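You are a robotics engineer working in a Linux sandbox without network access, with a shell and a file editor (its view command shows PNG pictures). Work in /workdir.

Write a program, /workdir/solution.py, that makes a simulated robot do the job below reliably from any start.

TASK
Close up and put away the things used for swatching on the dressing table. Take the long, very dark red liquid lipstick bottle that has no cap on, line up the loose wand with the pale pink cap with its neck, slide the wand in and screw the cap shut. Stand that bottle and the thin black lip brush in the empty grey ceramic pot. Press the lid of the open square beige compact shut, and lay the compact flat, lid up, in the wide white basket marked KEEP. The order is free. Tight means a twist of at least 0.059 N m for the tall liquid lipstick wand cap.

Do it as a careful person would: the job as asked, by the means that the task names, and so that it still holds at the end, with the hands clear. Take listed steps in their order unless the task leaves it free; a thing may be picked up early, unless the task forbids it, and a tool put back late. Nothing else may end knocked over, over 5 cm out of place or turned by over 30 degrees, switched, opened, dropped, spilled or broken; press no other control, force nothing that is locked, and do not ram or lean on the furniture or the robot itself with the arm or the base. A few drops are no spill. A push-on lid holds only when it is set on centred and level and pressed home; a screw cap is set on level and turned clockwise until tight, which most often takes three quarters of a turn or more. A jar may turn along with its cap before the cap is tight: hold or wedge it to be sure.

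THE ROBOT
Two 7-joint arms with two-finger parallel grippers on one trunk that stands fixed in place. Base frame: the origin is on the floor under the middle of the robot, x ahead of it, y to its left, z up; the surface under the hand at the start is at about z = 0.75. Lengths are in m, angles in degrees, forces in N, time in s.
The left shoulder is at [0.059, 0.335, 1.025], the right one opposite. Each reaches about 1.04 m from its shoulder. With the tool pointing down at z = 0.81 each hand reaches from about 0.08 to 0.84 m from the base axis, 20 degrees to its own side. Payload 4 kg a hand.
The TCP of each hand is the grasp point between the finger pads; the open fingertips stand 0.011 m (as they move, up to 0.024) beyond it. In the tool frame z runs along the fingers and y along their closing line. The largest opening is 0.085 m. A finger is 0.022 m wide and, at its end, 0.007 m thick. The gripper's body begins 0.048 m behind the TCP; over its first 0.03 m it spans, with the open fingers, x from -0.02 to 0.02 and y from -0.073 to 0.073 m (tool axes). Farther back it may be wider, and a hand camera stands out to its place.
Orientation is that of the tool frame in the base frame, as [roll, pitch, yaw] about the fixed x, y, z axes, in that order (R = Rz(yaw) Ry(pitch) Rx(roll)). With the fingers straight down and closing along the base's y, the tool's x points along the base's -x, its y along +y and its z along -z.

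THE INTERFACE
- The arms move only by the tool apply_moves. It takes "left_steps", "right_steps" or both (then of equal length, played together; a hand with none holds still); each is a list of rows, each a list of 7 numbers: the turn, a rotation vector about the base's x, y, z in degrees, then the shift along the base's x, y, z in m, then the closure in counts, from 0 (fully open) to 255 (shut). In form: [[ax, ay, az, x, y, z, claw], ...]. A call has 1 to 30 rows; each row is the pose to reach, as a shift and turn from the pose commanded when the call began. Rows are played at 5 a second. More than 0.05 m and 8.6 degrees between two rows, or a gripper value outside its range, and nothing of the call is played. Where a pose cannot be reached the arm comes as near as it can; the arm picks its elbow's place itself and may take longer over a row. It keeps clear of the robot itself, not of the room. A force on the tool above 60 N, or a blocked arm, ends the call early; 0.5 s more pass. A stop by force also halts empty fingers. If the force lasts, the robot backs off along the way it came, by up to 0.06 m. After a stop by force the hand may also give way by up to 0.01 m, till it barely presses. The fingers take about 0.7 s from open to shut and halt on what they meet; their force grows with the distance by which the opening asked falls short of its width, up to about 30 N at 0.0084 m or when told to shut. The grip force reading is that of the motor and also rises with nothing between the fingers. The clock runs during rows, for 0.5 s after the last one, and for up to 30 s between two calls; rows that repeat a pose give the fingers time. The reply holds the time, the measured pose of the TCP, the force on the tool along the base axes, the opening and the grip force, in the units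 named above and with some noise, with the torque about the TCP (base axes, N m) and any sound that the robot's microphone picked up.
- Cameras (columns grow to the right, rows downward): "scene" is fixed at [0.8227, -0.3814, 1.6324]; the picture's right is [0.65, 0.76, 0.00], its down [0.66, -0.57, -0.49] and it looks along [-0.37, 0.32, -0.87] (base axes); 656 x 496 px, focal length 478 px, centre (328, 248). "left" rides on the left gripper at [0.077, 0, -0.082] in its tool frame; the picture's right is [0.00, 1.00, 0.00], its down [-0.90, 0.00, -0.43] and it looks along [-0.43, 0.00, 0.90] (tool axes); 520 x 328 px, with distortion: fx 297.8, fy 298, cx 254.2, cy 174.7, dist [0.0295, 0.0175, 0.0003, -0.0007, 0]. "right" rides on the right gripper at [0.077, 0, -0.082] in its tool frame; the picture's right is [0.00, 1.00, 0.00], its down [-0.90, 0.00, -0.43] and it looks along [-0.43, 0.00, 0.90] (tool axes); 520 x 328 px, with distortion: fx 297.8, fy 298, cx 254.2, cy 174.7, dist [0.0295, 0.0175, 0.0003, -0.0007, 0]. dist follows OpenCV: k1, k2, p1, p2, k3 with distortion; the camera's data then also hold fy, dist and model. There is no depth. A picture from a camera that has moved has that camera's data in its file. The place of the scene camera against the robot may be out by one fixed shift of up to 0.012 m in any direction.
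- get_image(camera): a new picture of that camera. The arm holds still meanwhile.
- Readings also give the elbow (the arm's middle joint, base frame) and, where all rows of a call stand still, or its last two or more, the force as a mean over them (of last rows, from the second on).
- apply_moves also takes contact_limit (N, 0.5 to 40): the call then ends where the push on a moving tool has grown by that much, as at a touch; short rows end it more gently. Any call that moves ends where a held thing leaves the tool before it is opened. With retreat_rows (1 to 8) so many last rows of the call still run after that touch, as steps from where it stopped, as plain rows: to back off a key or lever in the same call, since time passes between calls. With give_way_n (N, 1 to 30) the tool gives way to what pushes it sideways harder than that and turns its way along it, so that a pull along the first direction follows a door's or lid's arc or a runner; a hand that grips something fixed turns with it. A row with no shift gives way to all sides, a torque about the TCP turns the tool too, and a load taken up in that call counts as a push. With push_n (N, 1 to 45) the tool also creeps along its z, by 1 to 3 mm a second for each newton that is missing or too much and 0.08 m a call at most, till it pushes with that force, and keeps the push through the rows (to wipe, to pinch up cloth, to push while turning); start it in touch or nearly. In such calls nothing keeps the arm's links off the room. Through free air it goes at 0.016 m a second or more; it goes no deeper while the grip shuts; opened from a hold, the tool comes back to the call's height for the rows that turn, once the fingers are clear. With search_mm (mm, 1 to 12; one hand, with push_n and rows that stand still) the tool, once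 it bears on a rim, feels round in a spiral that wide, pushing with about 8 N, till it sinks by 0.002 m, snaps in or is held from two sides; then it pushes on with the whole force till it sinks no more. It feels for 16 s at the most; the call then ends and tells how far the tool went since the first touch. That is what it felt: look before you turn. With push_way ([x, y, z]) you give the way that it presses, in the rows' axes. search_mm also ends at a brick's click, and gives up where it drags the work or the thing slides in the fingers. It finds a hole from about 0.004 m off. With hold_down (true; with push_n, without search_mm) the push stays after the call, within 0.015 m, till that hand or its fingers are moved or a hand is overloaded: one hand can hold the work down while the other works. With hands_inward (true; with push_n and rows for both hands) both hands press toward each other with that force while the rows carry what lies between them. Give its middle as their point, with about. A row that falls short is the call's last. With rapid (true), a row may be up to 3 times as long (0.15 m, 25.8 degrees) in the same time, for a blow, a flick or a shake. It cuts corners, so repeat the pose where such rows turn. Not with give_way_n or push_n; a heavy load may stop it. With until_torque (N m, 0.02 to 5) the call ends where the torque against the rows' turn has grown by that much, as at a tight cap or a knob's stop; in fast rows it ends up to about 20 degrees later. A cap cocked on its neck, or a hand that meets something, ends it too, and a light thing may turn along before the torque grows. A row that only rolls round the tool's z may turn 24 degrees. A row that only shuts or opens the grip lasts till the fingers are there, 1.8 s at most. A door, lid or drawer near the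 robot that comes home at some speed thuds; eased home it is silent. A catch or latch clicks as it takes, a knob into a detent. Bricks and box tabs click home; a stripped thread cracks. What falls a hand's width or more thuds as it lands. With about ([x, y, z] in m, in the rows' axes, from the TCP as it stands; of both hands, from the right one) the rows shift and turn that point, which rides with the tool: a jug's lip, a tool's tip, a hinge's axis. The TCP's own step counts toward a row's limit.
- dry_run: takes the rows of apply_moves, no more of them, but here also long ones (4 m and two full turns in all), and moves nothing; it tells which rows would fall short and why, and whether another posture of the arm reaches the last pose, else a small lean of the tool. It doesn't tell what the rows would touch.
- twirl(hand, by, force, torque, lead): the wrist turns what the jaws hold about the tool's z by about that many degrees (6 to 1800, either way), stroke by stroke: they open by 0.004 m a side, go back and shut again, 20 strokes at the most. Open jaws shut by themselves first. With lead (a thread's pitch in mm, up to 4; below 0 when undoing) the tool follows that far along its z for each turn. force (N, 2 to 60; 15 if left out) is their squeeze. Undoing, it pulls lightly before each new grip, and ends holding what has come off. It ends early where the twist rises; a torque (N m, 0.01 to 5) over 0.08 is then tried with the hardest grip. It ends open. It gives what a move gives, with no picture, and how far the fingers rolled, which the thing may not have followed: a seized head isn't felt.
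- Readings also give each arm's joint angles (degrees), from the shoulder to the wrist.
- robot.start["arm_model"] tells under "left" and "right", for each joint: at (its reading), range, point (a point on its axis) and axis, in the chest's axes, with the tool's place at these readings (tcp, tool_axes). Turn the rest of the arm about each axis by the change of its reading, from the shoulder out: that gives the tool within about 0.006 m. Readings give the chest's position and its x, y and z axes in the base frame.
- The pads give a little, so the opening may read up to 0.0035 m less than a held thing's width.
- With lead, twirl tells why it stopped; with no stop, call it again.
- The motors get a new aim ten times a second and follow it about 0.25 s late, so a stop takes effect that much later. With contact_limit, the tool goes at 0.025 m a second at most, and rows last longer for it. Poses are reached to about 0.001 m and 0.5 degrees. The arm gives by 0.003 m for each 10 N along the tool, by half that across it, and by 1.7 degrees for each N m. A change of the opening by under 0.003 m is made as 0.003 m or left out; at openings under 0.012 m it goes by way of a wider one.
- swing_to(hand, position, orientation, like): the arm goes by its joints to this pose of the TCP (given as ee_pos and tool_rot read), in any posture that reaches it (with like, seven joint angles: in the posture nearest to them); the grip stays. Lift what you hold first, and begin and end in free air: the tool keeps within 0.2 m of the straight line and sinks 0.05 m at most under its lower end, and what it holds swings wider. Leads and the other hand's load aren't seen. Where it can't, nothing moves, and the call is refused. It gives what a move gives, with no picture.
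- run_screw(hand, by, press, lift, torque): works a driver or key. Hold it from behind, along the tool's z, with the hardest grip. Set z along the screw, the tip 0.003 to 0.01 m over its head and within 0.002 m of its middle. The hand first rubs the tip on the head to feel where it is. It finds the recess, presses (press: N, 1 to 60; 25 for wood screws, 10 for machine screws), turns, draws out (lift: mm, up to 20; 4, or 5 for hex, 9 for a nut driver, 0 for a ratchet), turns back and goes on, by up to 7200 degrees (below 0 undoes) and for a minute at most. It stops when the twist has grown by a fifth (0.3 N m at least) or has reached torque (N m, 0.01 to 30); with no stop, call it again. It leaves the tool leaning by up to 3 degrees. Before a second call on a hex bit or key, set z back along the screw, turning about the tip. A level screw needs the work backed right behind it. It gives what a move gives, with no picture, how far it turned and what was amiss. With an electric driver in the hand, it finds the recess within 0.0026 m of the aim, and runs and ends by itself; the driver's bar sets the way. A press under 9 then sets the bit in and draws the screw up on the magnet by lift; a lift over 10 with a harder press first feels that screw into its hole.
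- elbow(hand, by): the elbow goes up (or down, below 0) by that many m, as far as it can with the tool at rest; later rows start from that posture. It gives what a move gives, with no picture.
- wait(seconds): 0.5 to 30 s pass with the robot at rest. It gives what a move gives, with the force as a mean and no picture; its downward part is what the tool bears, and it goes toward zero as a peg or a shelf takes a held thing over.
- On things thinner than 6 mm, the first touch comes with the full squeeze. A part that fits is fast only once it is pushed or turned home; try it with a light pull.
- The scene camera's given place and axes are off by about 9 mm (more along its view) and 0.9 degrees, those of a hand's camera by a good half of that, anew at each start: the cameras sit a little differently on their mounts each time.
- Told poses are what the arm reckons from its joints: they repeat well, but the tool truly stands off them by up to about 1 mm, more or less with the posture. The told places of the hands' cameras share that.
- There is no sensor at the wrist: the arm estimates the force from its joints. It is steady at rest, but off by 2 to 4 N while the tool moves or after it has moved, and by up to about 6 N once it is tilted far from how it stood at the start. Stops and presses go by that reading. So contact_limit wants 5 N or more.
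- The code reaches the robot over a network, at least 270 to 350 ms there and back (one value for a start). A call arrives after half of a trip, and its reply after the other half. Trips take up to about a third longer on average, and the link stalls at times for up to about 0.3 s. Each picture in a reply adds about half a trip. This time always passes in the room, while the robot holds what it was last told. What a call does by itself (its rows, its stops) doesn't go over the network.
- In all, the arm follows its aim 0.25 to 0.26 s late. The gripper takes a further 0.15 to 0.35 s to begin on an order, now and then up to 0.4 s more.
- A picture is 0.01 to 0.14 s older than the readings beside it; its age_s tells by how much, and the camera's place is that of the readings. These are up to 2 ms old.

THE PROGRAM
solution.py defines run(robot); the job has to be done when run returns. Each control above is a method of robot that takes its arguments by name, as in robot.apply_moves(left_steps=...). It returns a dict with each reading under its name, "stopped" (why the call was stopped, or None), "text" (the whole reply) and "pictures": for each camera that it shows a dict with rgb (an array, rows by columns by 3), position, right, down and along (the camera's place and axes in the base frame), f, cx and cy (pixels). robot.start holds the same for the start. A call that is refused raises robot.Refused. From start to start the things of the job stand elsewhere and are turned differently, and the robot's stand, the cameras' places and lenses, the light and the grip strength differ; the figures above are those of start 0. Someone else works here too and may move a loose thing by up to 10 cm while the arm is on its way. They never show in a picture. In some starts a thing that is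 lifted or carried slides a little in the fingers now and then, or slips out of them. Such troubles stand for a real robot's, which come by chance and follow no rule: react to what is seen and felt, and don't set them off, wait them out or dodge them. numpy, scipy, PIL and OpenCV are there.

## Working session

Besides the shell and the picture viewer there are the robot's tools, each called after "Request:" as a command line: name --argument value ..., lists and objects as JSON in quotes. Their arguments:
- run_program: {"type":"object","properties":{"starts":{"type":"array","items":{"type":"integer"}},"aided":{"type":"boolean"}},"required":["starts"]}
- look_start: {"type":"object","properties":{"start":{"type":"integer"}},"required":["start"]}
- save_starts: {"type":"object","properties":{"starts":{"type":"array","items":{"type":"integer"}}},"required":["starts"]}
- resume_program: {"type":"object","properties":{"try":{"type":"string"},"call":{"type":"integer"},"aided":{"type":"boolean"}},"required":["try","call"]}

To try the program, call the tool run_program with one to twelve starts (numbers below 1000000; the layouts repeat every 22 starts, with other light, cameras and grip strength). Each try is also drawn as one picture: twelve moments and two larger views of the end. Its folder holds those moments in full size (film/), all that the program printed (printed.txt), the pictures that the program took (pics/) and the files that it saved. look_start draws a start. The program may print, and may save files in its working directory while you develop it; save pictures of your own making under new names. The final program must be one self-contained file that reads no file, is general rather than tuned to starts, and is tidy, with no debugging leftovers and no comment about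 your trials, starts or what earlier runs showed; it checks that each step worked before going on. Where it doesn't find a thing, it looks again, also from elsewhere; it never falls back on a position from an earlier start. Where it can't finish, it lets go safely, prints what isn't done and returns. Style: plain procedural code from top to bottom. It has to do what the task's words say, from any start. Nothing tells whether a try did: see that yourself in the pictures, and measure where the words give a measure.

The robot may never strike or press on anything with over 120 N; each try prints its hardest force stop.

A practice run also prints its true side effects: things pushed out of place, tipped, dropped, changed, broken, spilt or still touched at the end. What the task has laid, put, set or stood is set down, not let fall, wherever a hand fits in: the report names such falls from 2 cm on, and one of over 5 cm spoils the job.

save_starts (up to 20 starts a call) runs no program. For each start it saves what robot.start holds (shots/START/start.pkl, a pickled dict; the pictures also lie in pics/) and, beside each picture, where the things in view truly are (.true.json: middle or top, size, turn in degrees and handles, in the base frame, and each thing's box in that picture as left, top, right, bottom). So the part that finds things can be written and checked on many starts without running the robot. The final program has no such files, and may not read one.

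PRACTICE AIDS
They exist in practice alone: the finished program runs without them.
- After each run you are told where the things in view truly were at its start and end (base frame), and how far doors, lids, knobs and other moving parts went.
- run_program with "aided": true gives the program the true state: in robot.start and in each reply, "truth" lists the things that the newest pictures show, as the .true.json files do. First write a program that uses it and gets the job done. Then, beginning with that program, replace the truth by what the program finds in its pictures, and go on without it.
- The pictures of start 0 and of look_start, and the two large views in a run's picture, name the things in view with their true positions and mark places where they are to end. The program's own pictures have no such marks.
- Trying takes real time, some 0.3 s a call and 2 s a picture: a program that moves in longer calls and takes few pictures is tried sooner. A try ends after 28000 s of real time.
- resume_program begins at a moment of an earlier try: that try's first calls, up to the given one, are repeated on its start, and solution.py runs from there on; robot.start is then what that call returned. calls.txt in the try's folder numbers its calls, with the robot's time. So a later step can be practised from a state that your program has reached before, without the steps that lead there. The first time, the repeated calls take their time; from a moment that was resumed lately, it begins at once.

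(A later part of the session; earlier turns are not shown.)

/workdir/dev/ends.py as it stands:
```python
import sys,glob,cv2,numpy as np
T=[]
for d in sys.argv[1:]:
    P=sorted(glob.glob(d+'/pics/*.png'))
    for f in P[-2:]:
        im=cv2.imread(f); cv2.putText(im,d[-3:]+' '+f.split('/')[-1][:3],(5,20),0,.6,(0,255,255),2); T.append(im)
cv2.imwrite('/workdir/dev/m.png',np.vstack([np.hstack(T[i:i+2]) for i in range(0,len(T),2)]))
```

View /workdir/dev/m.png

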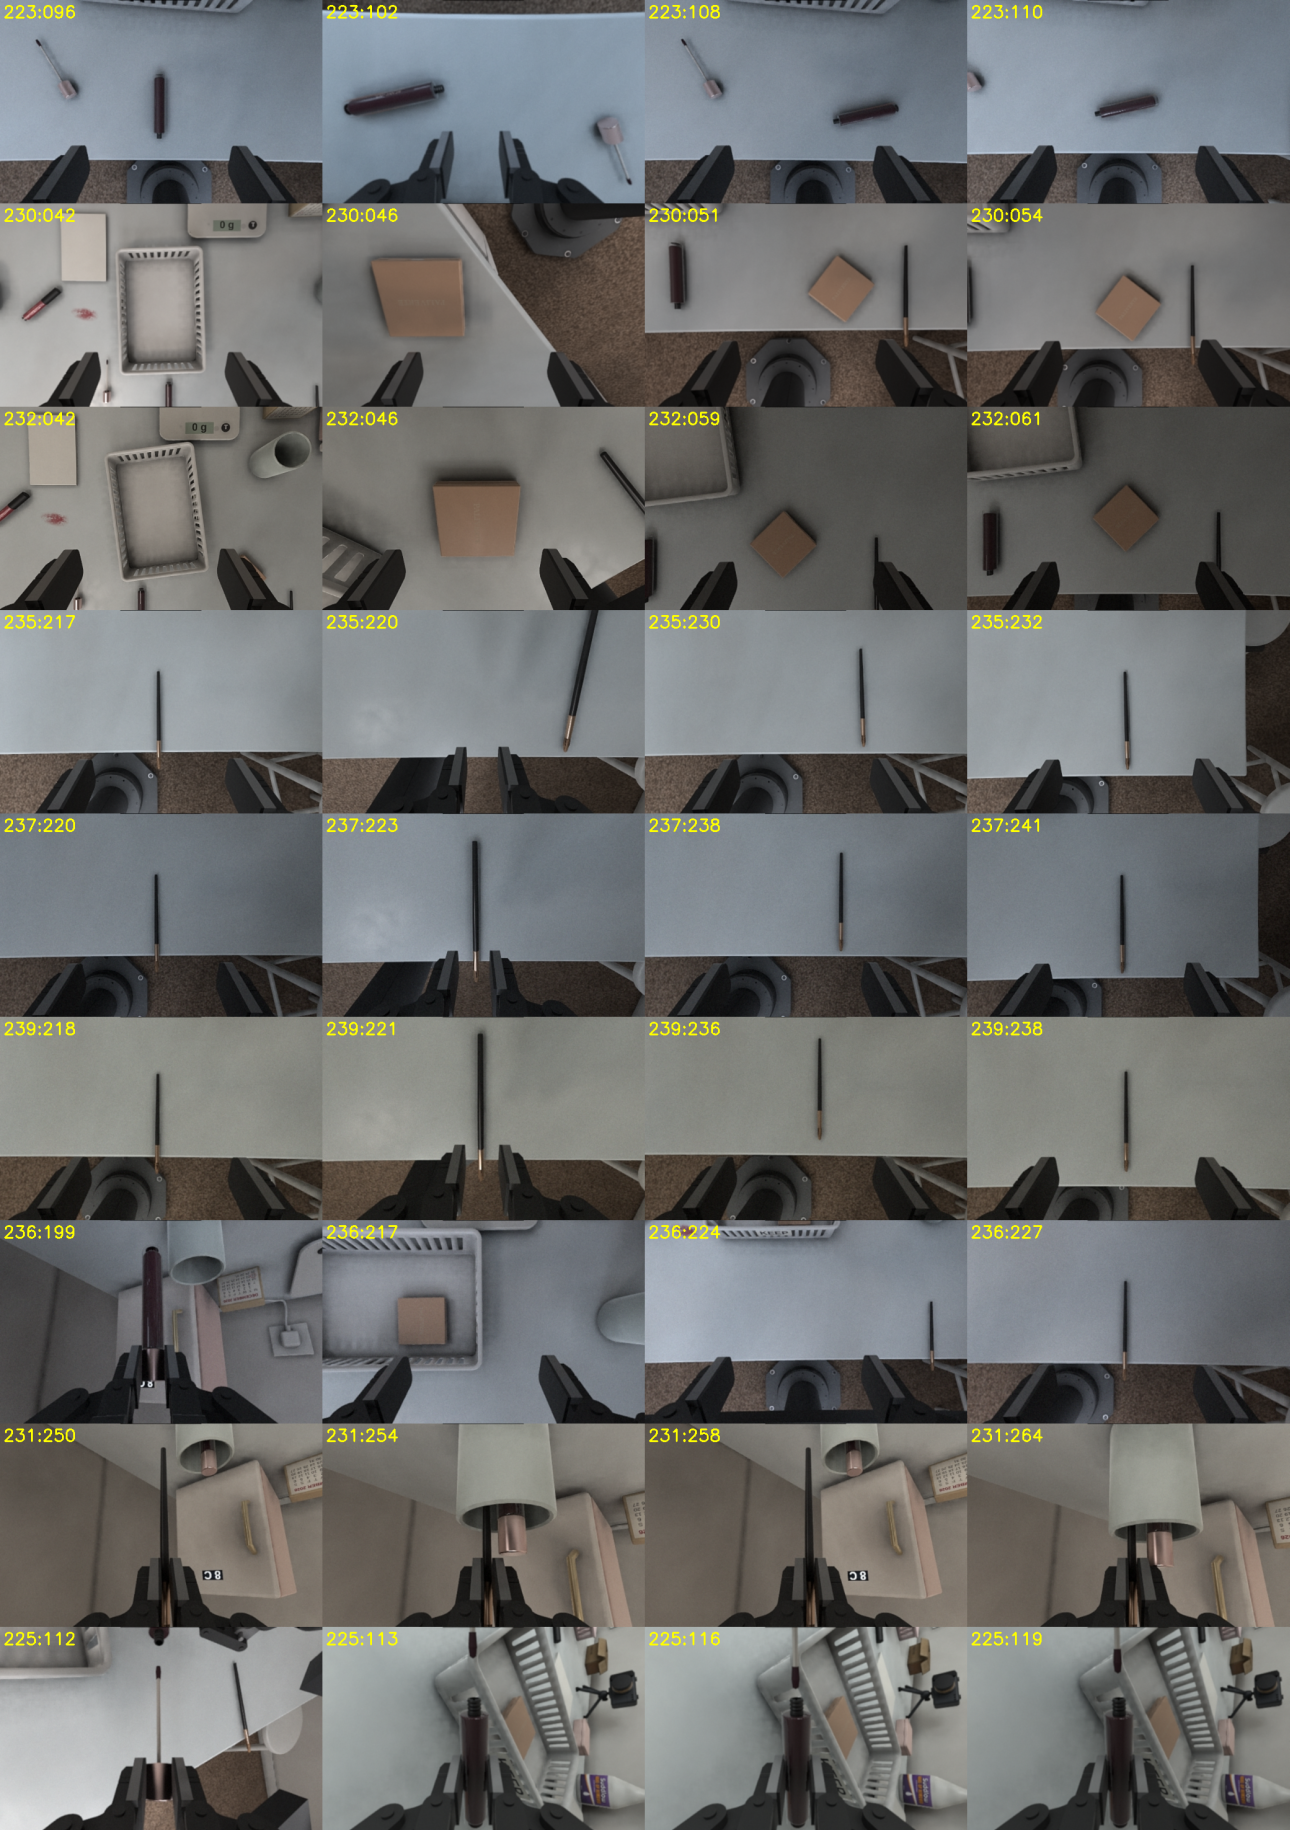

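```bash
cd /workdir; md5sum solution.py runs/036_start220/solution.py runs/037_start241/solution.py; grep -n -E 'open\(|pickle|truth|imwrite|print\(|sleep' solution.py; python3 -m pyflakes solution.py 2>&1 | head; python3 dev/ends.py runs/028_start193
```

```text
8e41ad36bc003e33ae1709a9240012d7  solution.py
8e41ad36bc003e33ae1709a9240012d7  runs/036_start220/solution.py
8e41ad36bc003e33ae1709a9240012d7  runs/037_start241/solution.py
1383:            print("A move was refused:", refusal)
1417:    print("Not done: " + "; ".join(undone) + "." if undone else "Done.")
python3.13: No module named pyflakes
```

View /workdir/dev/m.png

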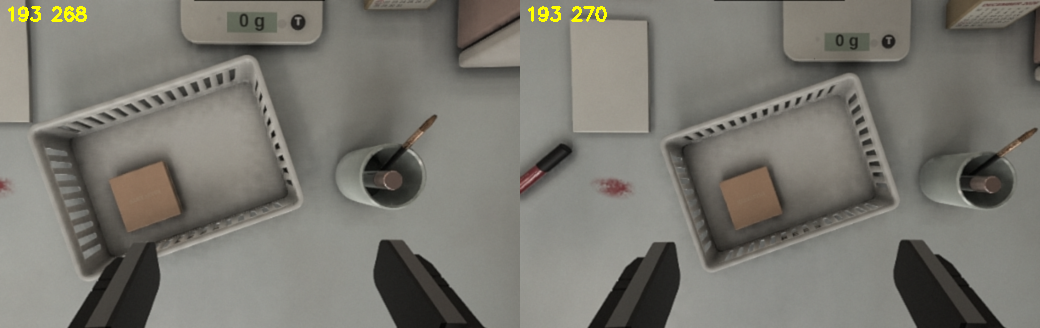

